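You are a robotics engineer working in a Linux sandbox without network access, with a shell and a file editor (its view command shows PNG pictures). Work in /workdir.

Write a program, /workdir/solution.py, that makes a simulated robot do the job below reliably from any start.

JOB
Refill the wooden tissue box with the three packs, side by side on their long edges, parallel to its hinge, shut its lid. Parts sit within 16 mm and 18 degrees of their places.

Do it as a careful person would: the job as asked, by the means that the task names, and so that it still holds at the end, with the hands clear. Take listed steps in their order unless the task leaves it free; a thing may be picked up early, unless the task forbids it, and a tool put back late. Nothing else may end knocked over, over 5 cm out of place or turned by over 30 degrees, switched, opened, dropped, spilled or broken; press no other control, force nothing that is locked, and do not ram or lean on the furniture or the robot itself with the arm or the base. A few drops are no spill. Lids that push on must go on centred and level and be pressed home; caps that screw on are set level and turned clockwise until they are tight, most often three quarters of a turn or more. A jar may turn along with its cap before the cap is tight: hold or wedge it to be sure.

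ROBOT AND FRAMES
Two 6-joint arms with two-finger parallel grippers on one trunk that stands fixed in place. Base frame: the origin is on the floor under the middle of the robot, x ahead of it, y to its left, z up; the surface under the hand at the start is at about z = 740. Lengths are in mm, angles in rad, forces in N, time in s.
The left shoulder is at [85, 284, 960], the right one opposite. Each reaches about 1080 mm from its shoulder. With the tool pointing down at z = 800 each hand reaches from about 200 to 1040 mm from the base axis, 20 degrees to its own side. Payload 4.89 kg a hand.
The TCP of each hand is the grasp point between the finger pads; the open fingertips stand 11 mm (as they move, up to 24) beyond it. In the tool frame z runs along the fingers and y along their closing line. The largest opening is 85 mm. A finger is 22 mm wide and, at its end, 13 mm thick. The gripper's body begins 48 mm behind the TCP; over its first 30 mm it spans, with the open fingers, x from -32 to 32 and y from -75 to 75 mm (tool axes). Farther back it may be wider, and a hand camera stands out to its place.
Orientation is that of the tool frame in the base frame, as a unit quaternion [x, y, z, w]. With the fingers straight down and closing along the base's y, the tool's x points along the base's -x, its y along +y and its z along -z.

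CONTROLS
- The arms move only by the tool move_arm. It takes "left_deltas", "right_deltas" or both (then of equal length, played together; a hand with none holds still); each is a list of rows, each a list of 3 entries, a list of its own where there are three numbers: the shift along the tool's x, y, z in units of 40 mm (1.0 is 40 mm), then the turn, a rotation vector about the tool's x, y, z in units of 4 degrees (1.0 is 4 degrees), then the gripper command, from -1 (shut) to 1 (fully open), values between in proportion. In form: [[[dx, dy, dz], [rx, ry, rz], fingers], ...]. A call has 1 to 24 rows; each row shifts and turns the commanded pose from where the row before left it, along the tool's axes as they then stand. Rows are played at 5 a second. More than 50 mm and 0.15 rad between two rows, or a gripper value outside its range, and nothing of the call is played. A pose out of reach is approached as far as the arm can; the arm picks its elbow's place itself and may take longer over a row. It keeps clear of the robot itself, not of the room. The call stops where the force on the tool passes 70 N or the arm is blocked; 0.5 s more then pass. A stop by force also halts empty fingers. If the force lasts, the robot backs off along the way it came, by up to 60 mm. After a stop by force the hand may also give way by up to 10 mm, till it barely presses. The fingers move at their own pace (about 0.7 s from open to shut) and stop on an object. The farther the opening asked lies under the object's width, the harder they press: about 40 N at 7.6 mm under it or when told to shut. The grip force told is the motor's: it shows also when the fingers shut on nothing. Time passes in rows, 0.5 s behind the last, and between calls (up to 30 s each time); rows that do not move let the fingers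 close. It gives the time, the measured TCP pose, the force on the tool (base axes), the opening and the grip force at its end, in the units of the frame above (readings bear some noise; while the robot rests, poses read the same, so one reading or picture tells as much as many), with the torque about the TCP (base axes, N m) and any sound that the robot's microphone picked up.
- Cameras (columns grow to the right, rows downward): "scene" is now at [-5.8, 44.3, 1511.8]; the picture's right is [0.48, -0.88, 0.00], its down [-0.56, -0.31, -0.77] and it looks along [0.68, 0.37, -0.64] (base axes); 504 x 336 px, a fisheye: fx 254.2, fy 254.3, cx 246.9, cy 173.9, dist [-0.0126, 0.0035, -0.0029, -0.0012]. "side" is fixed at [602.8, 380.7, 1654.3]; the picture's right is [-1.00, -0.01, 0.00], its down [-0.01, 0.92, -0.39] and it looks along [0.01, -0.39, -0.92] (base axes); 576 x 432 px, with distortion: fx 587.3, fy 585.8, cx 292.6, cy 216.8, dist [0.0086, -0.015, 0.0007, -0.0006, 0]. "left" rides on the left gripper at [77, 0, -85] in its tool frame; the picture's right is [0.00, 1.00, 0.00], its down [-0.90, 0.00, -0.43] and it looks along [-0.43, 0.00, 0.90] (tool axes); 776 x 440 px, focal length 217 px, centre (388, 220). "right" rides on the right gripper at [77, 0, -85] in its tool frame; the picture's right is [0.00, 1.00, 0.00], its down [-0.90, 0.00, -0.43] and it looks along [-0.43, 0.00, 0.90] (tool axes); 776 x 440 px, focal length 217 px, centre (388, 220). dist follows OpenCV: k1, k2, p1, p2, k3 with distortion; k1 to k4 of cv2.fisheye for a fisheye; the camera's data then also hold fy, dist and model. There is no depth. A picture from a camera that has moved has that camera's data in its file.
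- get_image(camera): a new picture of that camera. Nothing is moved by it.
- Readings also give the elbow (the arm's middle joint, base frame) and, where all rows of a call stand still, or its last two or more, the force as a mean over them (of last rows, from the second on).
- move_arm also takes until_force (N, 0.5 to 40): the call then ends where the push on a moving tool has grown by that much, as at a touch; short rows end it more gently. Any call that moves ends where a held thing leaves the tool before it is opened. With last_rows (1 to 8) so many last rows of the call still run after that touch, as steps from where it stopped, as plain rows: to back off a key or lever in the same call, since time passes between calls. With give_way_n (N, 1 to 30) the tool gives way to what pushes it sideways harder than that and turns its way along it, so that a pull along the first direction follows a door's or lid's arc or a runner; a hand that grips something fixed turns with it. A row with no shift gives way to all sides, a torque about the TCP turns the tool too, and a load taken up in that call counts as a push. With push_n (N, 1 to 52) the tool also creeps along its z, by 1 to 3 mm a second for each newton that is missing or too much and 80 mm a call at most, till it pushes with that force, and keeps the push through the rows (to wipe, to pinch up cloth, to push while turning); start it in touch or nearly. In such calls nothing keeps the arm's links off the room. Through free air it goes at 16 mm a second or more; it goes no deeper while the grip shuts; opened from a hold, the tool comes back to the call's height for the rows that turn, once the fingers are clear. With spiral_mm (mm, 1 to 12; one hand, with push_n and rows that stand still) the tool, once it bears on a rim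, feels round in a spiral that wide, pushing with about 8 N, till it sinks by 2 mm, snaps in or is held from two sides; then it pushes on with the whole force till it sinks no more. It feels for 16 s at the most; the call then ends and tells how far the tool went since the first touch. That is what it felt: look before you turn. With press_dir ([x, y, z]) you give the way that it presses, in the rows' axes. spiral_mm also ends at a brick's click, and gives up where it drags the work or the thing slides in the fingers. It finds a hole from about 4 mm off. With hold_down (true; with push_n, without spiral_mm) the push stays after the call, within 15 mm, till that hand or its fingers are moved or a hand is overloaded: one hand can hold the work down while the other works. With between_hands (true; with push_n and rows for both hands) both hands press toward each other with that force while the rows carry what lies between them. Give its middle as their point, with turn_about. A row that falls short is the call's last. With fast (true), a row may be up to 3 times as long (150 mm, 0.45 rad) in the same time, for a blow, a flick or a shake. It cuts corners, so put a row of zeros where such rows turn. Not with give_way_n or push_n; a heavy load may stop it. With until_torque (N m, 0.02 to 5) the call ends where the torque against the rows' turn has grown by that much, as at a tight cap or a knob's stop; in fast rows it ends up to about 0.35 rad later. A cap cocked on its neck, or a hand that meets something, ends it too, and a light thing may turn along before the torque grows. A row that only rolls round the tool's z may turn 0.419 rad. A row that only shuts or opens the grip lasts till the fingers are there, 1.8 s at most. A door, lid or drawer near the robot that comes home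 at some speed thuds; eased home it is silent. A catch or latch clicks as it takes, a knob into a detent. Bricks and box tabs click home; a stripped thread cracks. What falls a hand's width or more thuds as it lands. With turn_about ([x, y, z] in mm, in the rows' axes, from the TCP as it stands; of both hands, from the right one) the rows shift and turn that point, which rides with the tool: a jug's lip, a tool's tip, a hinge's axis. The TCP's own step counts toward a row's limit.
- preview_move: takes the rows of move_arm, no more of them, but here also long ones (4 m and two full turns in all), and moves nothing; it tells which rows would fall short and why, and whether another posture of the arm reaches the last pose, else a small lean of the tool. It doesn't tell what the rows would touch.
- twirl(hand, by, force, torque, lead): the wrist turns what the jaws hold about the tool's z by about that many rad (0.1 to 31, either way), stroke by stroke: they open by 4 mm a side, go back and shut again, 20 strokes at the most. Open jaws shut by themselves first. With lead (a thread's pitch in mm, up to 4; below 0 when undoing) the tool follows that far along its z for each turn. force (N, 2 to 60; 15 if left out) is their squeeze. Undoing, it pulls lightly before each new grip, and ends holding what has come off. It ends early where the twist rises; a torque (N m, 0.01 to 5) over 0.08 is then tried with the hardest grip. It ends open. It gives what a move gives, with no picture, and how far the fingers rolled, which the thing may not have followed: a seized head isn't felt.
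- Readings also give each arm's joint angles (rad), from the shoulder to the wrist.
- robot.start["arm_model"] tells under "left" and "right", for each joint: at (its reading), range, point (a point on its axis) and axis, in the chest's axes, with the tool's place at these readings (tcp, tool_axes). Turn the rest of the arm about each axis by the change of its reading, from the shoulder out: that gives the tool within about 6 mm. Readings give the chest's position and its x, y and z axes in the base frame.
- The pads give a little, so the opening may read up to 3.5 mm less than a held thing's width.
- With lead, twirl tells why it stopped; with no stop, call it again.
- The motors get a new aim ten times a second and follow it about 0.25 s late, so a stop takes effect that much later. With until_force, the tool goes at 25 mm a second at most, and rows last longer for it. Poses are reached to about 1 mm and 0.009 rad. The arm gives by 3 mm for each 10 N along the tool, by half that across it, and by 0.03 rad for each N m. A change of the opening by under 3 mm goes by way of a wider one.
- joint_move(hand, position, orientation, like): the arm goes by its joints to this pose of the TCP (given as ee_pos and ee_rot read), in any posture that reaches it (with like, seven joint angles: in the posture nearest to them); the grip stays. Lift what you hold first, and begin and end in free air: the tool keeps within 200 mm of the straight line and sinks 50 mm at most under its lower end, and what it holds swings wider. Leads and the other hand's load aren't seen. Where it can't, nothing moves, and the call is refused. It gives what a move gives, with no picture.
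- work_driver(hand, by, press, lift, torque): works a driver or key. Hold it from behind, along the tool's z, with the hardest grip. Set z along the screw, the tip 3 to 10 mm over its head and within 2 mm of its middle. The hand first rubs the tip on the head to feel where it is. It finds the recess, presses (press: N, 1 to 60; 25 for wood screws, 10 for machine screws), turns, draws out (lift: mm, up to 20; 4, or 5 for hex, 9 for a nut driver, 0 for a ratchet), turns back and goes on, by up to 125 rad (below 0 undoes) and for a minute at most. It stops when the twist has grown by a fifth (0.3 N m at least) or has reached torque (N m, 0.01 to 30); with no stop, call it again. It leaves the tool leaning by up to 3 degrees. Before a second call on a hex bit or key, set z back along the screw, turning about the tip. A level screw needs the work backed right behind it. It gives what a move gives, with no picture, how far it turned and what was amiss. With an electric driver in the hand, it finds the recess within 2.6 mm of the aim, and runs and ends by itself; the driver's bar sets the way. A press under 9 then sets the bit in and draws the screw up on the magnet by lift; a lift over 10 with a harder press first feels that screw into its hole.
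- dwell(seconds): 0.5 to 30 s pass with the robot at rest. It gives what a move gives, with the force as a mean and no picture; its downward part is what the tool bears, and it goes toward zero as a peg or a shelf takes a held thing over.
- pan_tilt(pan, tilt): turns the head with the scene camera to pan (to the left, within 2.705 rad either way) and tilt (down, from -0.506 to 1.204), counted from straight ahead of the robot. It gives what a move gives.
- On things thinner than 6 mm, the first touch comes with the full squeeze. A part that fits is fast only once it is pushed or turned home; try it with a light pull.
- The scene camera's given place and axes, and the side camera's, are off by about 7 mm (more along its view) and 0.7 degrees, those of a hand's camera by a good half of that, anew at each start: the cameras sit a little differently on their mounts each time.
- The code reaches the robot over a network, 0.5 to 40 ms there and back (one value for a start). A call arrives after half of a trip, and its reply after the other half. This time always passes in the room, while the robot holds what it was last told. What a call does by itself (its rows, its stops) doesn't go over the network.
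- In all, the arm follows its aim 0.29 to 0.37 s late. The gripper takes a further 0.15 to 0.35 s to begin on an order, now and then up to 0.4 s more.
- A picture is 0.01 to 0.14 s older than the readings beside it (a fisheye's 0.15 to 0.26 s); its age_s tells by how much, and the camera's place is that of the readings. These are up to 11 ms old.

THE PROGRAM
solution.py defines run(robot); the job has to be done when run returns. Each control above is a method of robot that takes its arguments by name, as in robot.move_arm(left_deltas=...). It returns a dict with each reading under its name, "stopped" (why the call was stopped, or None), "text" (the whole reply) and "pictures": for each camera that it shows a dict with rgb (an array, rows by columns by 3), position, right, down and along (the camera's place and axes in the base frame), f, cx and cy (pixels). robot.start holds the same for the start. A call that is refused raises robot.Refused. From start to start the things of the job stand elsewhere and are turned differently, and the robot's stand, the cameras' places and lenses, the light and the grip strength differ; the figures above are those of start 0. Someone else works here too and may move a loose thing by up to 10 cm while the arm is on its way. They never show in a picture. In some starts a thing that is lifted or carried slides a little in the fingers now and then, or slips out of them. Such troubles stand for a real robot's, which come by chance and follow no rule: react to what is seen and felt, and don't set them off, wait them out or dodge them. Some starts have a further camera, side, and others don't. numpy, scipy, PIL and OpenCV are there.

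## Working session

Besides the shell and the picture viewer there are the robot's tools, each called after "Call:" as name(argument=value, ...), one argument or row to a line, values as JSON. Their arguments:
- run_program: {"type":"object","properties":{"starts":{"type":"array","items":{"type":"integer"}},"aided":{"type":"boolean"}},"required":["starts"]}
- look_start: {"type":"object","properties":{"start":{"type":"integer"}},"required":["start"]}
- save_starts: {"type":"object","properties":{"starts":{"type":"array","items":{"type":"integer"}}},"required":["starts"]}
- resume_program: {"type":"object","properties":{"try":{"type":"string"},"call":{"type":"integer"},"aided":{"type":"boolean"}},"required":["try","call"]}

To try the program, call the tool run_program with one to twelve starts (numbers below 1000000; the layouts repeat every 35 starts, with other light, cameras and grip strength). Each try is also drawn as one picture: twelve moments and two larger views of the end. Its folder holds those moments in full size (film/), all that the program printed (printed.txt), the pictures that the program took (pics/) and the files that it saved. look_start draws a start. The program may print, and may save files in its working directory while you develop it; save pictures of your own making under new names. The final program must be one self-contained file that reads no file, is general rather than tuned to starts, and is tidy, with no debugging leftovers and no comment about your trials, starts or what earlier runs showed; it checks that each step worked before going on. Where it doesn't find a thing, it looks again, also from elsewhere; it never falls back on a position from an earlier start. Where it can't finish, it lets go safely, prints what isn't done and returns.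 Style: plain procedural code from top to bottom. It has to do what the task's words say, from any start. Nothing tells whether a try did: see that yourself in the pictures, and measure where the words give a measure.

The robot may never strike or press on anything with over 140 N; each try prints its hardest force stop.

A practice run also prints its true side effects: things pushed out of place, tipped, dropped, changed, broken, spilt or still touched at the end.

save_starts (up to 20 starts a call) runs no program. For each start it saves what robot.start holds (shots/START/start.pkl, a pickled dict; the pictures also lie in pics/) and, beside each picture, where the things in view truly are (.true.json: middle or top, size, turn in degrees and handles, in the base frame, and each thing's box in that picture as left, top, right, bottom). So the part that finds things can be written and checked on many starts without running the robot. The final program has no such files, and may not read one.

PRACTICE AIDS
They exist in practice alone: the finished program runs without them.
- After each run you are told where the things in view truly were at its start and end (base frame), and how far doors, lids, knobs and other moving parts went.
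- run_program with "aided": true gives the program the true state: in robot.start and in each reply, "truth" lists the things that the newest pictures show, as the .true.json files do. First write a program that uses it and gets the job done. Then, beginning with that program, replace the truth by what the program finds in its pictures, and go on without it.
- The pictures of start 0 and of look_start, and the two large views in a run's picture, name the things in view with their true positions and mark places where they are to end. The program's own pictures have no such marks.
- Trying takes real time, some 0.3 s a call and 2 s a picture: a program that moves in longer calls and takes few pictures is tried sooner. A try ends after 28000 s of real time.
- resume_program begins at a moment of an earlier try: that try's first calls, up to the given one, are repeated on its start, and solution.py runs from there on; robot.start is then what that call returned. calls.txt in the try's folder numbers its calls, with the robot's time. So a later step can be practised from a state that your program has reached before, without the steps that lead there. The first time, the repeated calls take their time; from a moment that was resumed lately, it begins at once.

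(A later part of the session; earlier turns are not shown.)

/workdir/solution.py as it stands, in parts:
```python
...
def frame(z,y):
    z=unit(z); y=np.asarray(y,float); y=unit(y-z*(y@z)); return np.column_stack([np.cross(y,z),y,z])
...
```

View /workdir/pics/m.png

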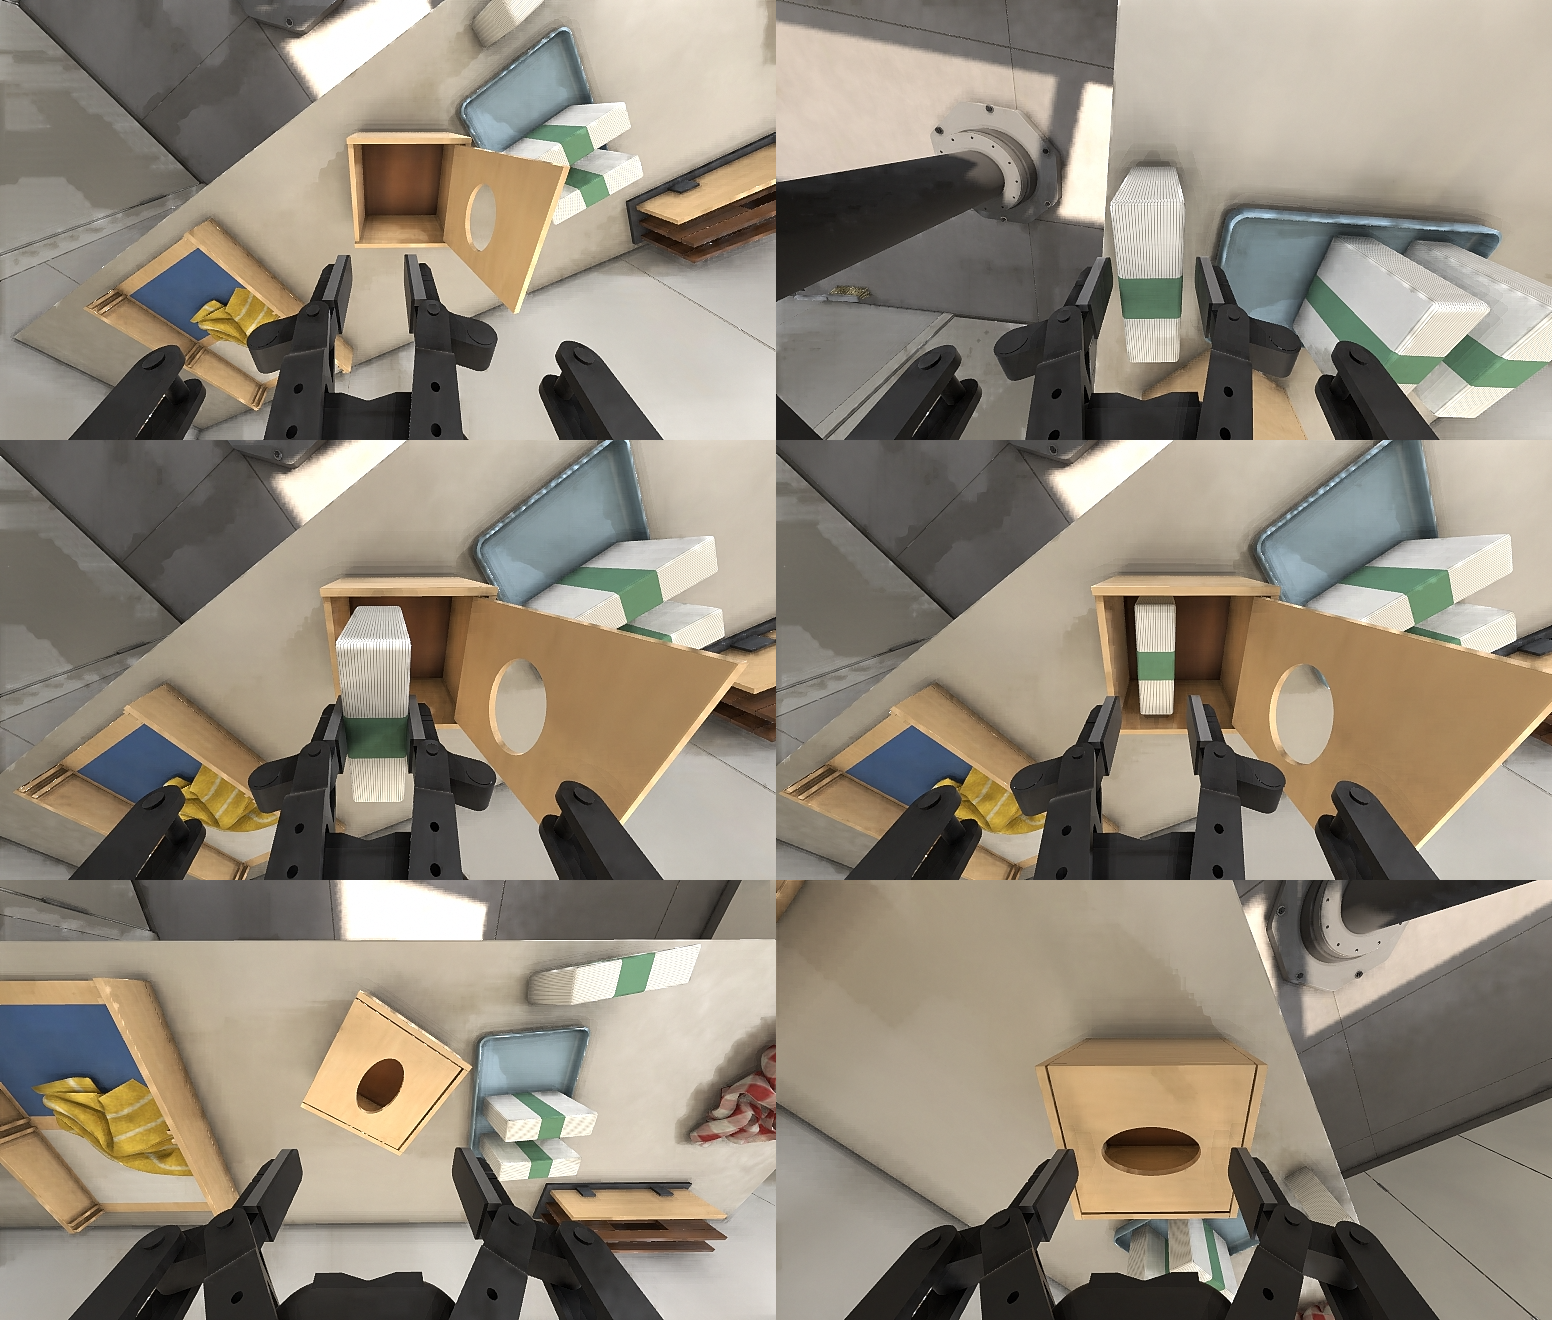

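```bash
cd /workdir; python3 -c "
import cv2,numpy as np,pickle
I=[]
for k in (0,1):
    p,t,r=pickle.load(open(f'runs/012_start0/room{k}.pkl','rb'))
    print({a:b for a,b in p.items() if a!='rgb'})
    im=cv2.resize(p['rgb'][:,238:538,::-1],None,fx=2.5,fy=2.5,interpolation=cv2.INTER_CUBIC)
    for y in range(0,440,20):
        cv2.line(im,(370,int(y*2.5+1)),(380,int(y*2.5+1)),(0,0,255));cv2.putText(im,str(y),(383,int(y*2.5+5)),0,.45,(0,0,255))
    I.append(im)
cv2.imwrite('pics/m.png',np.hstack(I))
for s in range(35):
    d=pickle.load(open(f'shots/{s}/start.pkl','rb'));print(d['chest position'],end='')
"
```

```text
{'position': array([ 491. , -101.8,  969.2]), 'right': array([-3.0e-04,  1.0e+00, -1.5e-03]), 'down': array([0.0234, 0.0015, 0.9998]), 'along': array([ 9.998e-01,  2.000e-04, -2.340e-02]), 'f': 217.2, 'cx': 388.0, 'cy': 220.0, 'age_s': 0.028}
{'position': array([ 439.8,  -99.5, 1219.2]), 'right': array([-4.0e-04,  1.0e+00, -1.4e-03]), 'down': array([0.0238, 0.0014, 0.9998]), 'along': array([ 9.998e-01,  3.000e-04, -2.380e-02]), 'f': 217.2, 'cx': 388.0, 'cy': 220.0, 'age_s': 0.031}
[-0.2, 0.0, 960.1][-0.1, 0.0, 960.0][0.1, -0.1, 960.2][-0.1, 0.0, 960.1][-0.1, 0.0, 960.0][-0.0, -0.3, 960.0][0.1, 0.0, 960.0][0.3, -0.1, 960.0][-0.0, 0.1, 960.1][-0.1, 0.0, 960.1][-0.1, -0.0, 960.1][-0.1, -0.1, 960.1][0.1, 0.1, 960.0][-0.1, -0.1, 960.0][-0.1, -0.0, 959.9][-0.1, -0.1, 959.9][-0.2, 0.1, 960.0][0.0, -0.0, 960.1][-0.0, 0.0, 960.1][-0.1, -0.0, 960.0][0.1, 0.1, 960.0][0.1, 0.0, 959.9][0.0, 0.1, 960.0][-0.2, 0.0, 959.9][0.0, -0.0, 960.0][-0.0, 0.0, 959.8][-0.2, -0.1, 960.1][-0.2, -0.1, 959.9][-0.0, 0.3, 959.8][-0.1, -0.1, 959.8][-0.2, -0.2, 960.1][-0.1, 0.0, 960.1][0.1, -0.0, 959.9][0.1, -0.1, 960.0][-0.1, 0.0, 960.0]
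```

View /workdir/pics/m.png

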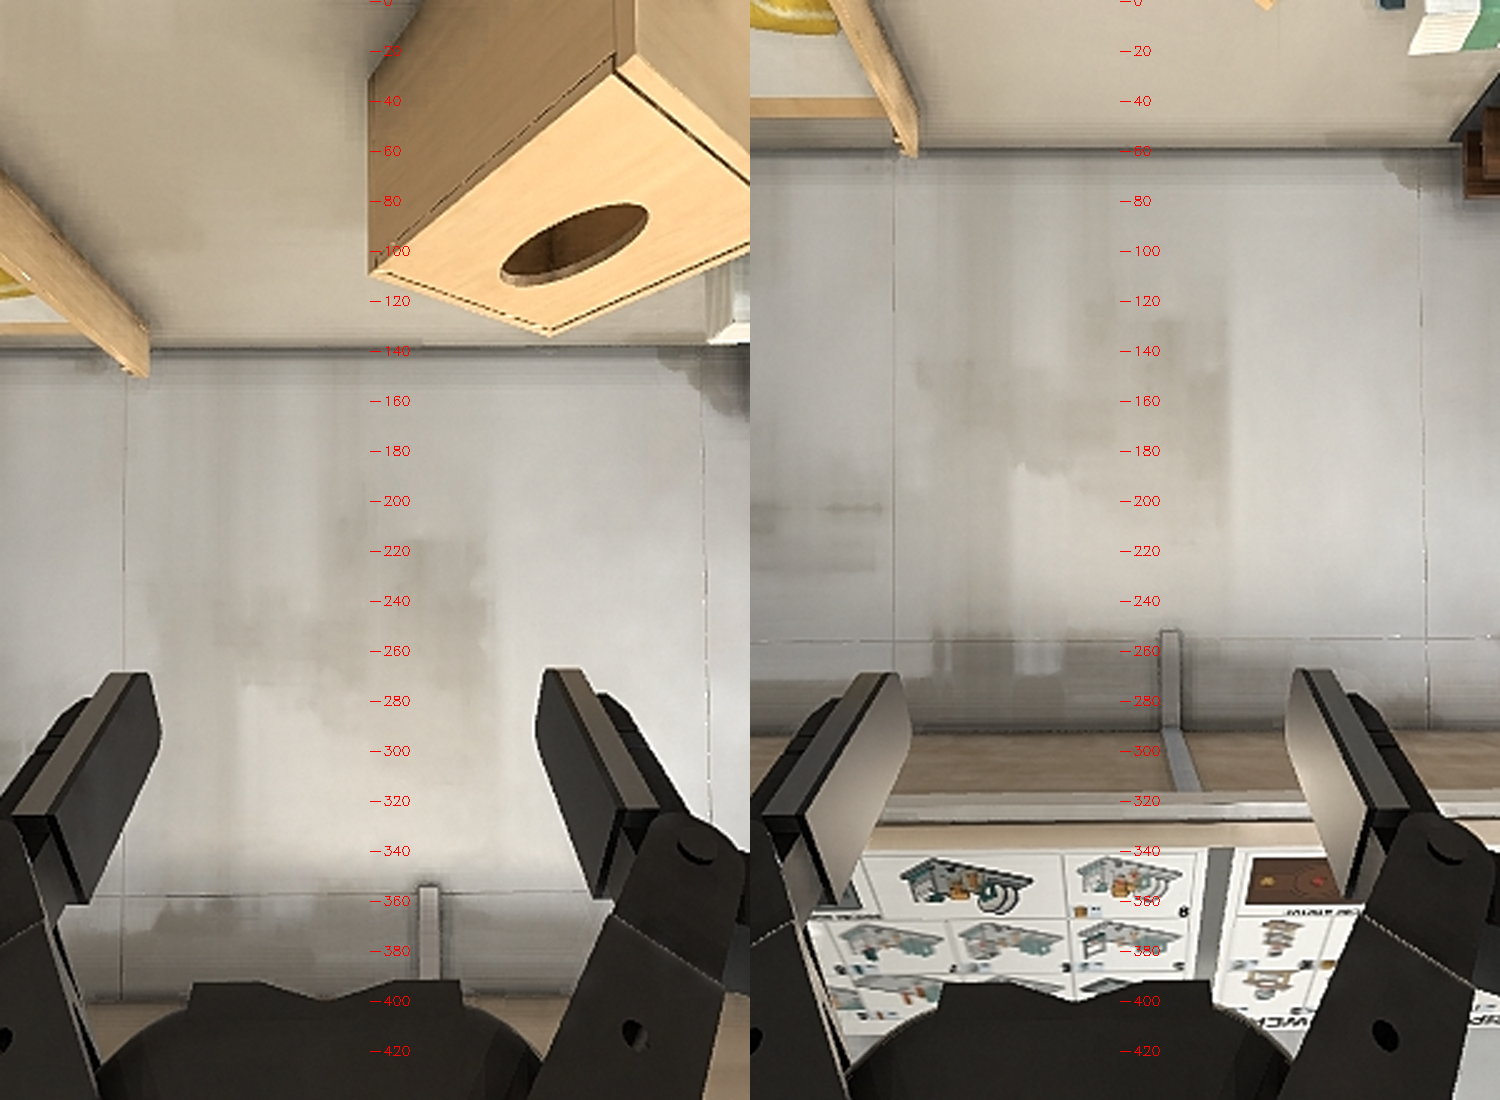

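```bash
cd /workdir; for r in 009 010 011; do echo == $r; awk '/^def run/{f=1} f' runs/${r}_start0/solution.py; cut -c1-220 runs/${r}_start0/printed.txt | head -70; done
```

```text
== 009
def run(robot):
    init(robot)
    H='right'
    r=robot.start
    c,u,v=boxframe(r)
    R=frame(-UP,v)
    # drag on the lid
    goto(H,c-43*v+UP*40,R,0,hold=4)
    goto(H,c-43*v+UP*18,R,0,step=3,hold=4)
    r=goto(H,c-43*v+UP*18-u*15,R,0,step=2,hold=3);print(r[H+'_mean force']);state(r)
    r=goto(H,c-43*v+UP*18+u*0,R,0,step=2,hold=3);print(r[H+'_mean force']);state(r)
    goto(H,c-43*v+UP*50,R,0)
    # drag on the table
    p=c+u*130;p[2]=890
    goto(H,p,R,0);p[2]=770;goto(H,p,R,0,hold=2);p[2]=759;goto(H,p,R,0,step=3,hold=3)
    r=goto(H,p+u*20,R,0,step=2,hold=3);print(r[H+'_mean force'])
    p[2]=830;goto(H,p,R,30)
    for f in (0.5,.7,1.,1.4,2):
        c,u,v=boxframe(S['last'])
        goto(H,c+u*82-UP*5,R,30,hold=3)
        print('push',f)
        r=goto(H,c+u*71-UP*5,R,30,step=1,until_force=f);state(r)
 at [682.8 -62.9 873.2] err [-1.4 -1.4  1.2] 0.23 F [0.9, 0.2, 0.5] open 0.0 32.8 t 2.5 {}
 at [684.8 -61.4 855.6] err [0.6 0.1 5.6] 0.23 F [-2.1, -1.5, 10.8] open 0.0 30.4 t 5.5 {}
 at [673.4 -52.6 855.8] err [1.9 0.9 5.8] 0.33 F [3.1, -3.1, 11.4] open 0.0 30.3 t 8.3 {}
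[2.79, -3.0, 11.88]
   box [699.0, -20.0, 786.0] -34.0 0   lid -0.0
 at [684.4 -59.4 855.7] err [0.2 2.1 5.7] 0.37 F [-2.9, 2.2, 11.2] open 0.0 29.7 t 11.1 {}
[-3.95, 2.26, 12.15]
   box [707.0, -25.0, 786.0] -33.0 0   lid -0.0
 at [684.3 -61.5 880.2] err [ 0.1 -0.  -1.8] 0.12 F [1.1, 0.5, -0.5] open 0.0 32.1 t 11.9 {}
 at [817.8 -95.5 889.7] err [ 0.6 -1.6 -0.3] 0.12 F [0.3, 0.1, -0.7] open 0.0 32.0 t 13.3 {}
 at [815.7 -95.5 769.1] err [-1.5 -1.6 -0.9] 0.05 F [0.4, 0.0, 0.1] open 0.0 32.3 t 14.9 {}
 at [817.4 -94.1 764. ] err [ 0.2 -0.2  5. ] 0.05 F [-2.4, -1.5, 9.4] open 0.0 31.8 t 16.9 {}
 at [ 833.1 -101.5  763.8] err [-1.1  3.   4.8] 0.23 F [-4.5, 2.8, 9.6] open 0.0 32.6 t 20.2 {}
[-4.7, 3.05, 9.31]
 at [818.4 -92.1 829.2] err [ 1.2  1.8 -0.8] 0.23 F [-0.3, 0.3, -0.4] open 29.9 0.0 t 21.2 {}
 at [777.3 -68.4 826.1] err [ 0.5  1.3 -0.9] 0.23 F [-1.0, 0.2, 0.7] open 29.9 0.0 t 22.8 {}
push 0.5
STOP stopped in row 8 (right hand): the force on the tool changed by as much as was asked; the commanded pose now lies on the row's line, as far along as the tool got
 at [771.9 -66.3 826.6] err [ 4.4 -2.6 -0.4] 0.23 F [0.7, -0.7, 0.6] open 29.9 0.0 t 26.0 {}
   box [707.0, -25.0, 786.0] -33.0 0   lid -0.0
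 at [775.4 -69.5 827.1] err [-0.4  0.2  0.1] 0.48 F [-0.4, 0.7, 0.0] open 29.9 0.0 t 27.4 {}
push 0.7
STOP stopped in row 7 (right hand): the force on the tool changed by as much as was asked; the commanded pose now lies on the row's line, as far along as the tool got
 at [770.9 -66.3 826.7] err [ 4.4 -2.6 -0.3] 0.48 F [-0.4, -0.2, -0.4] open 29.9 0.1 t 30.4 {}
   box [707.0, -25.0, 786.0] -33.0 0   lid -0.0
 at [776.2 -69.6 826.6] err [ 0.4  0.1 -0.4] 0.48 F [0.0, 0.2, 0.1] open 29.9 0.0 t 31.8 {}
push 1.0
STOP stopped in row 10 (right hand): the force on the tool changed by as much as was asked; the commanded pose now lies on the row's line, as far along as the tool got
 at [769.3 -65.8 827.8] err [ 2.8 -2.1  0.8] 0.48 F [-0.1, 0.4, -0.2] open 29.9 0.1 t 35.4 {}
   box [705.0, -24.0, 786.0] -32.0 0   lid -0.0
 at [773.9 -67.7 826.3] err [-0.6 -0.2 -0.7] 0.23 F [-0.5, -1.3, 0.1] open 29.9 0.1 t 36.8 {}
push 1.4
STOP stopped in row 11 (right hand): the force on the tool changed by as much as was asked; the commanded pose now lies on the row's line, as far along as the tool got
 at [765.1 -61.8 827. ] err [-0.1 -0.2  0. ] 0.23 F [0.6, -0.1, -0.7] open 29.9 0.0 t 40.9 {}
   box [701.0, -21.0, 786.0] -32.0 0   lid -0.0
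 at [770.8 -64.  826.4] err [ 0.3  0.5 -0.6] 0.58 F [0.9, 0.1, 0.4] open 29.9 0.0 t 42.4 {}
push 2
STOP stopped in row 11 (right hand): the force on the tool changed by as much as was asked; the commanded pose now lies on the row's line, as far along as the tool got
 at [762.  -59.1 826.2] err [ 0.8 -0.5 -0.8] 0.58 F [-0.6, -0.1, 0.2] open 29.9 0.1 t 46.4 {}
   box [697.0, -19.0, 786.0] -32.0 0   lid -0.0
== 010
def run(robot):
    init(robot)
    H='right'
    r=robot.start
    c,u,v=boxframe(r);piv=c+51.6*v-3*UP
    p,R,g=lidpose(c,u,v,0,4,41.9,0,10)
    goto(H,p+UP*50,R,56,hold=2)
    goto(H,p,R,56,step=10,hold=2)
    tau(robot,H,piv,u,20)
    r=goto(H,p,R,37,hold=6);w=r[H+'_opening']
    path(H,[(piv+rot(u,-t)@(p-piv),rot(u,-t)@R,37) for t in np.arange(2,13,2)],hold=3)
    tau(robot,H,piv,u)
    path(H,[(piv+rot(u,-t)@(p-piv),rot(u,-t)@R,37) for t in (10,8,6)],hold=3)
    tau(robot,H,piv,u)
    path(H,[(piv+rot(u,-t)@(p-piv),rot(u,-t)@R,37) for t in (4,2,1,0)],hold=3)
    g=light(H,p,R,w)
    sl=lambda t:np.clip((t-12)*.15,0,3)
    for a,b in((0,6),(6,12),(12,18),(18,24),(24,30),(30,36),(36,45),(45,62)):
        r=path(H,[lidpose(c,u,v,t,4,41,sl(t),10)[:2]+(g,) for t in np.linspace(a,b,5)[1:]],hold=2)
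        print(b,end='');state(r)
    r=goto(H,*S[H][:2],20,hold=5);state(r)
    for a,b in((70,80),(80,90),(90,98),(98,104)):
        r=path(H,[lidpose(c,u,v,t,4,20,3-max(0,t-90)*.8,14) for t in np.linspace(a,b,5)[1:]],hold=2)
        print(b,end='');state(r)
    r=goto(H,S[H][0]+UP*50,S[H][1],20);state(r)
 at [683.6 -60.9 887.7] err [-1.3 -0.5  1.1] 0.11 F [-0.7, 0.8, -0.1] open 56.3 0.1 t 2.1 {}
 at [685.3 -60.5 836.9] err [ 0.4 -0.1  0.3] 0.11 F [0.0, 0.0, 0.5] open 56.3 0.0 t 4.2 {}
F [0.01 0.01 0.01] T [ 0.001 -0.003  0.002] hinge 0.0013 sd [0.122 0.124 0.114 0.016 0.017 0.02 ]
 at [685.4 -60.6 837.1] err [ 0.5 -0.2  0.5] 0.2 F [0.4, -1.0, 0.1] open 41.6 19.0 t 37.3 {}
 at [686.8 -57.  856.2] err [0.  0.3 0.4] 0.26 F [0.8, -0.4, 0.9] open 41.6 18.8 t 39.8 {}
F [ 0.29 -0.04  0.41] T [ 0.052 -0.036 -0.017] hinge 0.0239 sd [0.127 0.121 0.122 0.061 0.064 0.039]
 at [685.4 -59.1 846.5] err [-0.2  0.2  0.2] 0.34 F [0.6, -0.1, 1.6] open 41.6 18.5 t 102.5 {}
F [ 0.32 -0.29  1.59] T [ 0.155 -0.072 -0.039] hinge 0.0252 sd [0.098 0.192 0.266 0.065 0.079 0.037]
 at [685.5 -60.9 837.2] err [ 0.6 -0.5  0.6] 0.19 F [0.5, 0.6, 0.1] open 41.6 18.4 t 165.2 {}
 at [685.3 -60.9 836.8] err [ 0.4 -0.5  0.2] 0.19 F [0.1, -0.2, 0.2] open 47.7 0.1 t 167.1 {}
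 at [685.4 -60.9 836.9] err [ 0.5 -0.5  0.3] 0.19 F [0.3, 0.5, 0.4] open 41.5 4.9 t 169.3 {}
 at [684.6 -60.3 849.1] err [-0.2  0.2  0.3] 0.3 F [-1.2, 0.3, -1.4] open 40.8 5.0 t 171.1 {}
6   box [705.0, -24.0, 786.0] -31.0 0   lid 6.2
 at [686.9 -60.1 860.9] err [ 1.3 -0.9  0.2] 0.3 F [0.1, 0.0, -0.9] open 41.6 5.7 t 172.9 {}
12   box [707.0, -25.0, 786.0] -31.0 0   lid 12.3
 at [687.5 -57.1 872.5] err [-0.1 -1.1  0.1] 0.19 F [-0.6, -0.2, -0.5] open 41.0 4.2 t 174.7 {}
18   box [706.0, -25.0, 786.0] -31.0 0   lid 18.3
STOP stopped in row 5 (right hand): the held thing left the tool; the commanded pose is now the measured one
 at [690.2 -52.4 883. ] err [-0.  -0.5 -0.8] 0.42 F [-1.7, 0.2, 0.9] open 41.0 2.2 t 177.2 {}
24   box [707.0, -23.0, 786.0] -31.0 0   lid 23.8
 at [693.5 -47.3 894.1] err [ 0.1 -0.6 -0.6] 0.34 F [0.2, -0.3, -0.7] open 39.8 0.2 t 179.0 {}
30   box [708.0, -22.0, 786.0] -31.0 0   lid 29.0
 at [697.4 -41.6 905. ] err [ 0.5 -0.5  0.1] 0.34 F [0.1, -0.3, 0.3] open 39.8 0.1 t 180.8 {}
36   box [709.0, -21.0, 786.0] -32.0 0   lid 34.4
 at [702.7 -31.7 918.9] err [-0.3 -0.2 -0.1] 0.34 F [0.5, -0.2, 0.1] open 39.8 0.2 t 182.7 {}
45   box [709.0, -19.0, 786.0] -32.0 0   lid 42.4
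 at [717.   -9.7 939.6] err [-0.2 -1.  -0.3] 0.34 F [0.4, -0.3, -0.7] open 39.8 0.2 t 184.5 {}
62   box [710.0, -19.0, 786.0] -32.0 0   lid 59.2
 at [717.   -9.8 939.6] err [-0.2 -1.1 -0.3] 0.34 F [-0.1, 0.1, -1.0] open 19.9 0.1 t 186.7 {}
   box [711.0, -16.0, 786.0] -32.0 0   lid 63.2
 at [728.9  10.1 950.7] err [-0.5 -0.8 -0.3] 0.34 F [-0.4, 0.1, -0.7] open 19.9 0.0 t 188.5 {}
80   box [711.0, -16.0, 786.0] -32.0 0   lid 75.6
 at [740.7  28.3 951.9] err [ 0.7  0.5 -1.4] 0.34 F [-0.7, -0.1, 0.5] open 19.9 0.0 t 190.3 {}
90   box [711.0, -16.0, 786.0] -32.0 0   lid 86.6
 at [744.4  35.6 951.9] err [-0.7 -0.4 -0.6] 0.34 F [-1.3, -0.3, -0.5] open 19.9 0.1 t 192.1 {}
98   box [711.0, -16.0, 786.0] -32.0 0   lid 90.7
 at [748.2  42.3 950.1] err [-0.7  0.3 -0.5] 0.34 F [0.3, 0.2, 0.1] open 19.9 0.1 t 193.9 {}
104   box [711.0, -16.0, 786.0] -32.0 0   lid 94.8
 at [ 748.7   41.4 1000.6] err [-0.2 -0.6  0. ] 0.25 F [-0.8, -0.4, -0.2] open 19.9 0.1 t 194.9 {}
   box [711.0, -16.0, 786.0] -32.0 0   lid 94.8
== 011
def run(robot):
    init(robot)
    H='right'
    r=robot.start
    c,u,v=boxframe(r)
    p,R,g=lidpose(c,u,v,94,0,20,-3,14)
    goto(H,p+UP*40,R,20);goto(H,p,R,20,step=10)
    r=goto(H,*lidpose(c,u,v,104,0,20,-3,14),step=4,hold=3);state(r)
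    r=goto(H,S[H][0]+UP*40,R,20);state(r)
    goto(H,c-v*28+UP*150,R,32)
    goto(H,c-v*28,R,32,step=20,hold=2)
    for vv in (-20,-15,-10,-5,0,5):
        r=goto(H,c+v*vv,R,32,step=2,hold=1);print(vv,end='');state(r)
    goto(H,c-v*28,R,32);goto(H,c-v*28+UP*150,R,32)
    r=snap(H,'a')
    packs=sorted(thing(r,'tissue pack'),key=lambda t:t['centre'][0])
    for k,t in enumerate(packs):
        a=np.radians(t['yaw']);n=np.array([-np.sin(a),np.cos(a),0]);n*=np.sign(n@v)
        Rp=frame(-UP,n);depth=(24,24,16)[k]
        p=np.array(t['centre'])+UP*(36.5-depth+tipz(32))
        goto(H,[p[0],p[1],1000],Rp,50);goto(H,p+UP*40,Rp,50,hold=1);goto(H,p,Rp,50,step=10,hold=2)
        snap(H,f'pre{k}')
        goto(H,p,Rp,26,hold=5)
        goto(H,[p[0],p[1],1040],Rp,26)
        c,u,v=boxframe(S['last']);R=frame(-UP,v)
        vv=(-22,-22,-30)[k]
        q=c+v*vv;q[2]=1040;goto(H,q,R,26);q[2]=910;goto(H,q,R,26,hold=2);inbox(snap(H,f'over{k}'))
        q[2]=(825,825,854)[k];r=goto(H,q+UP*10,R,26,step=10);r=goto(H,q-UP*12*(k<2),R,26,step=3,until_force=4);inbox(r)
        r=goto(H,*S[H],40,hold=4);inbox(r)
        q[2]=900;goto(H,q,R,40,step=15,hold=1);inbox(snap(H,f'after{k}'))
        if k<2:
            q=c-v*45;q[2]=985;goto(H,q,R,40);R2=frame(-UP,-u)
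            if R2[:,0]@v>0: print('camera at back')
            goto(H,q,R2,40);q[2]=830;goto(H,q,R2,40,hold=2);snap(H,f'push{k}')
            goto(H,c-v*45+UP*60,R2,40);goto(H,q+UP*150,R2,40)
            break
 at [746.8  43.  993.8] err [ 0.1  0.  -0.1] 0.23 F [-0.2, 0.5, -0.2] open 19.8 0.1 t 195.5 {}
 at [746.7  43.1 953.9] err [-0.   0.1 -0. ] 0.19 F [0.0, -0.6, -0.6] open 19.8 0.0 t 196.9 {}
 at [757.   60.6 951.2] err [-0.3  0.8 -0.1] 0.19 F [-0.6, -0.9, -0.1] open 19.8 0.3 t 199.3 {}
   box [713.0, -11.0, 786.0] -32.0 0   lid 104.0
 at [756.3  59.1 991. ] err [-1.  -0.7 -0.3] 0.19 F [-0.4, 0.9, -0.7] open 19.8 0.1 t 200.2 {}
   box [713.0, -11.0, 786.0] -32.0 0   lid 104.0
 at [697.4 -35.  982.2] err [-0.8 -0.3  0.2] 0.37 F [-0.3, 0.0, 0.0] open 32.0 0.1 t 201.4 {}
 at [699.1 -33.8 830.8] err [ 0.9  0.9 -1.2] 0.19 F [0.3, 0.0, -0.7] open 31.7 0.1 t 204.0 {}
 at [701.6 -27.6 830.8] err [-0.8  0.4 -1.2] 0.19 F [-0.4, 0.8, -0.2] open 32.0 0.1 t 205.6 {}
-20   box [713.0, -11.0, 786.0] -32.0 0   lid 104.0
 at [704.6 -23.5 830.9] err [-0.5  0.2 -1.1] 0.19 F [1.0, 0.8, -0.2] open 32.0 0.1 t 207.0 {}
-15   box [713.0, -11.0, 786.0] -32.0 0   lid 104.0
 at [706.9 -18.6 831. ] err [-0.8  0.9 -1. ] 0.19 F [0.2, -0.1, 0.3] open 32.0 0.0 t 208.4 {}
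-10   box [713.0, -11.0, 786.0] -32.0 0   lid 104.0
 at [709.7 -14.3 830.4] err [-0.7  0.9 -1.6] 0.19 F [0.6, 0.3, -0.7] open 32.0 0.1 t 209.8 {}
-5   box [713.0, -11.0, 786.0] -32.0 0   lid 104.0
 at [712.8 -10.2 830.7] err [-0.2  0.8 -1.3] 0.26 F [0.1, -0.4, 0.9] open 31.8 0.0 t 211.2 {}
0   box [714.0, -10.0, 786.0] -32.0 0   lid 104.0
 at [715.8  -5.  831.3] err [ 0.2  1.8 -0.7] 0.26 F [-0.3, 0.0, 0.7] open 31.8 0.2 t 212.6 {}
5   box [717.0, -5.0, 786.0] -32.0 0   lid 104.0
 at [699.7 -32.5 832.7] err [1.5 2.2 0.7] 0.26 F [0.5, 0.3, 2.0] open 31.8 0.1 t 213.4 {}
 at [697.9 -34.2 980.5] err [-0.3  0.5 -1.5] 0.26 F [-0.3, 0.3, -0.3] open 32.3 0.0 t 214.9 {}
 at [606.9 204.3 999.1] err [-0.1 -0.7 -0.9] 0.22 F [0.1, -1.0, -0.5] open 50.0 0.1 t 216.8 {}
 at [608.  207.2 852.5] err [1.  2.2 0.8] 0.12 F [-0.1, -0.3, 0.6] open 50.0 0.0 t 218.4 {}
 at [607.  206.6 811.7] err [0.  1.6 0. ] 0.12 F [0.2, -0.3, -0.1] open 50.0 0.0 t 220.2 {}
 at [607.  206.7 811.7] err [0.  1.7 0. ] 0.12 F [0.2, 0.0, -0.3] open 32.0 23.5 t 222.6 {}
 at [ 608.6  206.4 1040.7] err [1.6 1.4 0.7] 0.12 F [0.0, -0.1, 0.0] open 32.0 23.6 t 224.4 {}
 at [ 700.9  -28.7 1039.1] err [-1.4 -0.  -0.9] 0.42 F [0.3, 0.6, -0.4] open 32.0 23.4 t 226.2 {}
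 at [700.7 -27.9 907.9] err [-1.6  0.8 -2.1] 0.36 F [-0.6, 0.7, -0.3] open 32.0 23.5 t 227.8 {}
   inbox [[-0.6, -21.6, 873.0, 0.0, 0.0]]   box [714.0, -10.0, 786.0] -32.0 0   lid 104.0
 at [702.5 -28.5 834.2] err [ 0.2  0.2 -0.8] 0.36 F [-0.3, -0.2, -0.1] open 32.0 23.5 t 230.1 {}
STOP stopped in row 8 (right hand): the force on the tool changed by as much as was asked; the commanded pose now lies on the row's line, as far along as the tool got
 at [703.  -28.9 816.9] err [ 0.7 -0.2  3.9] 0.3 F [-0.4, -0.7, 0.5] open 32.0 23.2 t 233.3 {}
   inbox [[1.6, -21.4, 782.0, 0.0, 0.0]]   box [714.0, -10.0, 786.0] -32.0 0   lid 104.0
 at [703.  -28.9 816.9] err [0. 0. 0.] 0.0 F [-0.3, -0.1, 0.4] open 40.2 0.1 t 235.4 {}
   inbox [[1.6, -21.4, 781.0, 0.0, 0.0]]   box [714.0, -10.0, 786.0] -32.0 0   lid 104.0
 at [702.4 -28.  899.6] err [ 0.1  0.7 -0.4] 0.23 F [0.5, 0.2, -1.1] open 40.2 0.0 t 237.4 {}
   inbox [[1.6, -21.4, 781.0, 0.0, 0.0]]   box [714.0, -10.0, 786.0] -32.0 0   lid 104.0
 at [689.4 -47.4 984.4] err [-0.8  0.8 -0.6] 0.55 F [0.2, -1.5, -0.1] open 40.2 0.1 t 238.4 {}
 at [689.  -46.2 984.8] err [-1.2  2.  -0.2] 0.13 F [-0.7, -0.1, -0.8] open 40.2 0.0 t 241.4 {}
 at [689.4 -45.5 839.9] err [-0.8  2.7  9.9] 0.62 F [-3.1, -3.6, 26.5] open 40.7 3.5 t 243.2 {}
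STOP stopped in row 2 (right hand): the held thing left the tool; the commanded pose is now the measured one
 at [686.9 -45.1 860.3] err [ -3.3   3.1 -31.7] 0.16 F [-0.2, 0.3, -0.4] open 40.1 0.0 t 245.4 {}
 at [689.8 -48.3 979.7] err [-0.4 -0.1 -0.3] 0.26 F [0.5, -0.2, -0.2] open 40.1 0.1 t 246.6 {}
```

```bash
cd /workdir; mkdir -p src
cat > src/core.py <<'E'
"""Open the tissue box, stand the three packs in it along the hinge, and shut it.

Poses are 4x4 matrices in the base frame. A block is a pose whose axes are scaled by its half sizes.
The box frame lies in the middle of the box's top: x along the hinge, y toward the hinge, z up.
"""
import itertools

import cv2
import numpy as np
from scipy.spatial.transform import Rotation

TABLE = 740.0
BOX_HEIGHT = 92.0
BOX_FLOOR = -87.5                       # this and the next two are in the box frame
FRONT_RIM = -6.0
INNER_FRONT = -57.5
STRIP = 41.7                            # wood between the lid's front edge and its hole
LID_OPEN = 104.0
PACK = np.array([53.0, 16.0, 36.5])     # half sizes of a pack on its long edge
GRIP_DEPTH = 16.0
SIDE = {"left": 1, "right": -1}
DOWN = np.diag([-1.0, 1.0, -1.0, 1.0])
HALF_TURN = np.diag([-1.0, -1.0, 1.0, 1.0])
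STILL = [0.0, 0.0, 0.0]

now = {}                                # the robot, its last reply and what is known of the scene


# ---------------------------------------------------------------- geometry

def unit(vector):
    return vector / (np.linalg.norm(vector, axis=-1, keepdims=True) + 1e-12)


def shift(x, y, z):
    pose = np.eye(4)
    pose[:3, 3] = x, y, z
    return pose


def turn(x, y, z):
    """The pose turned by a rotation vector in degrees."""
    pose = np.eye(4)
    pose[:3, :3] = Rotation.from_rotvec(np.radians([x, y, z])).as_matrix()
    return pose


def span(x0, x1, y0, y1, z0, z1):
    half = np.abs([x1 - x0, y1 - y0, z1 - z0]) / 2
    return shift((x0 + x1) / 2, (y0 + y1) / 2, (z0 + z1) / 2) @ np.diag([*half, 1])


def sizes(block):
    return np.linalg.norm(block[:3, :3], axis=0)


def frame_of(block):
    return block / [*sizes(block), 1]


def upright(block):
    """The same block with z as its most upward axis and y as the shorter of the other two."""
    half, axes = sizes(block), frame_of(block)[:3, :3]
    z = int(np.argmax(np.abs(axes[2])))
    y, x = sorted({0, 1, 2} - {z}, key=lambda i: half[i])
    up = axes[:, z] * np.sign(axes[2, z])
    result = block.copy()
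    result[:3, :3] = np.column_stack([np.cross(axes[:, y], up), axes[:, y], up]) * half[[x, y, z]]
    return result


def distance(first, second):
    return float(np.linalg.norm(first[:3, 3] - second[:3, 3]))


def gap(blocks, others):
    """The least clearance between two sets of blocks; negative where they overlap."""
    if not len(blocks) or not len(others):
        return np.inf
    a, b = np.broadcast_arrays(np.array(blocks)[:, None, :3], np.array(others)[None, :, :3])
    edges_a, edges_b = a[..., :3].swapaxes(-1, -2), b[..., :3].swapaxes(-1, -2)
    crossed = np.cross(edges_a[..., None, :], edges_b[..., None, :, :]).reshape(*a.shape[:2], 9, 3)
    axes = unit(np.concatenate([edges_a, edges_b, crossed + 1e-6], axis=2))
    apart = np.abs(axes @ (a - b)[..., 3:])[..., 0]
    return float((apart - np.abs(axes @ a[..., :3]).sum(-1) - np.abs(axes @ b[..., :3]).sum(-1)).max(-1).min())


def hinge(angle):
    return shift(0, 51.6, -3) @ turn(-angle, 0, 0)


def box_blocks(box, angle):
    """Front, back and side walls, floor and lid."""
    return list(box @ np.array([span(-59, 59, -63.5, -57.5, -92, -6), span(-59, 59, 57.5, 63.5, -92, 0),
                                span(-65, -59, -63.5, 63.5, -92, 0), span(59, 65, -63.5, 63.5, -92, 0),
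                                span(-59, 59, -57.5, 57.5, -92, BOX_FLOOR),
                                hinge(angle) @ span(-58.2, 58.2, -115.1, 3.4, -3, 3)]))


def tip(opening):
    """How far the fingertips stand beyond the TCP."""
    return np.sqrt(57.15 ** 2 - (opening / 2 - 6.2) ** 2) - 33.15


def gripper_blocks(tool, opening):
    pad, end = opening / 2, tip(opening)
    parts = [span(-38, 38, -45, 45, -240, -48), span(-55, 95, -40, 40, -240, -75)]
    for s in (1, -1):
        parts += [span(-11, 11, s * pad, s * (pad + 14), end - 14, end),
                  span(-13, 13, s * pad, s * (pad + 20), end - 28, end - 14),
                  span(-15, 15, s * pad, s * (pad + 31), end - 60, end - 28),
                  span(-13.5, 13.5, s * 45, s * 76, -96, -36)]
    return list(tool @ np.array(parts))


# ---------------------------------------------------------------- arms

def reading(hand, name):
    return now["reply"][f"{hand}_{name}"]


def tool_pose(hand):
    pose = shift(*reading(hand, "ee_pos"))
    pose[:3, :3] = Rotation.from_quat(reading(hand, "ee_rot")).as_matrix()
    return pose


def arm_layout(hand, place, pointing):
    """The last arm link's direction, and by how much the arm could stretch further."""
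    wrist = place - 242 * pointing - [60, 420 * SIDE[hand], 960]
    heading = np.arctan2(wrist[1], wrist[0]) + SIDE[hand] * np.arcsin(134 / max(134, np.hypot(*wrist[:2])))
    across = np.array([-np.sin(heading), np.cos(heading), 0])
    link = unit(np.cross(pointing, across))
    return link, 817 - np.linalg.norm(wrist - 100 * link - across * (wrist @ across))


def spare_reach(hand, tool):
    """What is left of the reach, short of the nearly straight arm."""
    return arm_layout(hand, tool[:3, 3], tool[:3, 2])[1] - 8


def wrist_roll(hand, tool):
    link = arm_layout(hand, tool[:3, 3], tool[:3, 2])[0]
    return np.degrees(np.arctan2(link @ tool[:3, 1], -link @ tool[:3, 0]))


def within_reach(hand, tool, pivot=0.0):
    """The pose, leaned away from the arm's base about a point on its axis as far as the reach demands."""
    centre = (tool @ [0, 0, pivot, 1])[:3]
    outward = unit(centre[:2] - [60, 420 * SIDE[hand]])
    for lean in range(46):
        leaned = shift(*centre) @ turn(lean * outward[1], -lean * outward[0], 0) @ shift(*-centre) @ tool
        if spare_reach(hand, leaned) >= 0:
            break
    return leaned


def poses_between(hand, start, goal, step):
    """Poses along the straight way, with the wrist turning inside its range."""
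    rolls = wrist_roll(hand, start), wrist_roll(hand, goal)
    swing = np.degrees(np.arccos(np.clip(start[:3, 2] @ goal[:3, 2], -1, 1)))
    count = int(max(distance(start, goal) / step, (abs(rolls[1] - rolls[0]) + swing) / 6.5)) + 1
    while True:
        poses = [start]
        for part in np.linspace(0, 1, count + 1)[1:]:
            pose = start + part * (goal - start)
            pointing = unit(pose[:3, 2])
            link = arm_layout(hand, pose[:3, 3], pointing)[0]
            pose[:3, :3] = np.column_stack([-link, np.cross(link, pointing), pointing])
            poses.append(pose @ turn(0, 0, rolls[0] + part * (rolls[1] - rolls[0])))
        if all(np.trace(a[:3, :3].T @ b[:3, :3]) > 1 + 2 * np.cos(0.14) for a, b in zip(poses, poses[1:])):
            return poses[1:]
        count += 1


def move(hand, goals, opening, step=40.0, rest=2, **options):
    """Take the tool through the goals. Returns False if the robot stopped on the way."""
    poses = [tool_pose(hand)]
    for goal in goals:
        poses += poses_between(hand, poses[-1], goal, step)
    fingers = float(np.clip(opening / 42.5 - 1, -1, 1))
    rows = []
    for before, after in zip(poses, poses[1:]):
        change = np.linalg.inv(before) @ after
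        spin = Rotation.from_matrix(change[:3, :3]).as_rotvec(degrees=True)
        rows.append([(change[:3, 3] / 40).tolist(), (spin / 4).tolist(), fingers])
    rows += [[STILL, STILL, fingers]] * rest
    for first in range(0, len(rows), 24):
        now["reply"] = now["robot"].move_arm(**{f"{hand}_deltas": rows[first:first + 24]}, **options)
        if now["reply"]["stopped"]:
            return False
    return True


def set_fingers(hand, opening):
    move(hand, [], opening, rest=6)


def obstacles(without=None):
    blocks = [pack for pack in now["packs"] + now["stowed"] if pack is not without]
    return blocks + (box_blocks(now["box"], now["lid"]) if now["box"] is not None else [])


def raised(hand, tool, height):
    return within_reach(hand, shift(0, 0, max(0, height - tool[2, 3])) @ tool)


def travel(hand, goal, opening, load=None):
    """Go up, across at the lowest clear height, and down to the goal. The load is a block in the tool frame."""
    start = tool_pose(hand)
    in_the_way = obstacles() + [span(0, 2000, -1000, 1000, TABLE, TABLE + BOX_HEIGHT)]
    for height in np.arange(max(start[2, 3], goal[2, 3]), 1200, 15):
        way = [raised(hand, start, height), raised(hand, goal, height)]
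        swept = [block for pose in [way[0]] + poses_between(hand, *way, 25)
                 for block in gripper_blocks(pose, opening) + ([] if load is None else [pose @ load])]
        if height > 1045 or gap(swept, in_the_way) > 12:
            break
    return move(hand, way + [goal], opening)
E
cat > build.sh <<'E'
#!/bin/bash
cd /workdir
case $1 in
 final) cat src/core.py src/see.py src/job.py > solution.py;;
 dev) cat src/core.py src/see.py src/job.py src/dev.py > solution.py;;
 stub) cat src/core.py src/stub.py src/job.py src/dev.py > solution.py;;
esac
python3 -m py_compile solution.py && wc -l solution.py
E
chmod +x build.sh
cat > layouts.py <<'E'
import json,numpy as np
def layout(s):
    T={};packs=[]
    for c in ['scene','right','left','side']:
        try: j=json.load(open(f'/workdir/shots/{s}/pics/000_{c}.true.json'))
        except: continue
        for t in j['things']:
            if t['name']=='tissue pack':
                if not any(p['centre']==t['centre'] for p in packs): packs.append(t)
            else: T[t['name']]=t
    return T,packs
E
cat > t_reach.py <<'E'
exec(open('src/core.py').read())
import pickle
from layouts import layout
d=pickle.load(open('shots/0/start.pkl','rb'));now['reply']=d
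for h in SIDE: print(h,wrist_roll(h,tool_pose(h)),np.degrees(reading(h,'joint angles')[6]),spare_reach(h,tool_pose(h)))
t=tool_pose('right');g=t@turn(0,0,100);print(np.abs(poses_between('right',t,g,40)[-1]-g).max(),wrist_roll('right',g))
def lid_hold(box,angle,lean,opening,depth,inward=0):
    corner=hinge(angle)@[0,-115.1,-3,1]
    return box@shift(*corner[:3])@shift(0,inward,0)@turn(-lean,0,0)@DOWN@shift(0,opening/2,depth-tip(opening))
def inbox(v,z,lean): return shift(0,v-16,z)@turn(lean,0,0)@shift(0,16,36.5)
hold=shift(0,0,36.5-16+tip(32))@DOWN
for s in range(35):
    T,P=layout(s);b=T['wooden tissue box'];box=shift(*b['centre'][:2],832)@turn(0,0,b['yaw'])
    out=[]
    for h in('right','left'):
        K=[lid_hold(box,0,4,41,20),lid_hold(box,35,4,41,20),lid_hold(box,104,0,20,14),box@inbox(8,8,13)@hold,box@inbox(8,-87,13)@hold,box@inbox(-34,8,0)@hold,box@inbox(-34,-60,0)@hold,box@inbox(4,-70,9)@hold]
        out.append([int(spare_reach(h,k)) for k in K])
    if min(out[0])<10: print(s,b['centre'][:2],b['yaw'],out)
E
python3 t_reach.py
```

```text
left 10.419482512754497 -10.427831871380983 251.85825456459213
right 10.632296342033099 10.599719209920229 244.8036535591399
1.9046986210469186e-12 110.63229634203309
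3 [882.0, -151.0] 76.0 [[25, 30, 88, -32, -13, 0, 13, 1], [-113, -105, -34, -171, -154, -136, -124, -138]]
8 [827.0, -131.0] 100.0 [[67, 73, 144, 2, 23, 39, 54, 40], [-50, -47, -1, -100, -82, -73, -60, -70]]
17 [873.0, -204.0] -80.0 [[95, 62, -41, 118, 136, 84, 100, 116], [-96, -120, -195, -83, -69, -106, -94, -83]]
18 [773.0, -47.0] -32.0 [[128, 98, 4, 145, 164, 115, 131, 145], [58, 46, 29, 38, 56, 38, 53, 55]]
20 [852.0, -108.0] -20.0 [[76, 51, -25, 85, 103, 62, 78, 89], [-46, -52, -48, -74, -57, -65, -52, -54]]
22 [816.0, 31.0] -36.0 [[54, 24, -73, 75, 92, 43, 58, 73], [64, 49, 16, 52, 70, 46, 61, 65]]
23 [845.0, -111.0] 101.0 [[43, 50, 121, -20, 0, 16, 30, 16], [-54, -51, -3, -104, -86, -77, -64, -74]]
24 [868.0, -148.0] -10.0 [[71, 49, -11, 71, 89, 55, 70, 78], [-87, -89, -67, -122, -106, -107, -94, -99]]
28 [895.0, -153.0] 106.0 [[9, 17, 91, -53, -34, -16, -2, -17], [-117, -115, -72, -163, -146, -138, -126, -135]]
```

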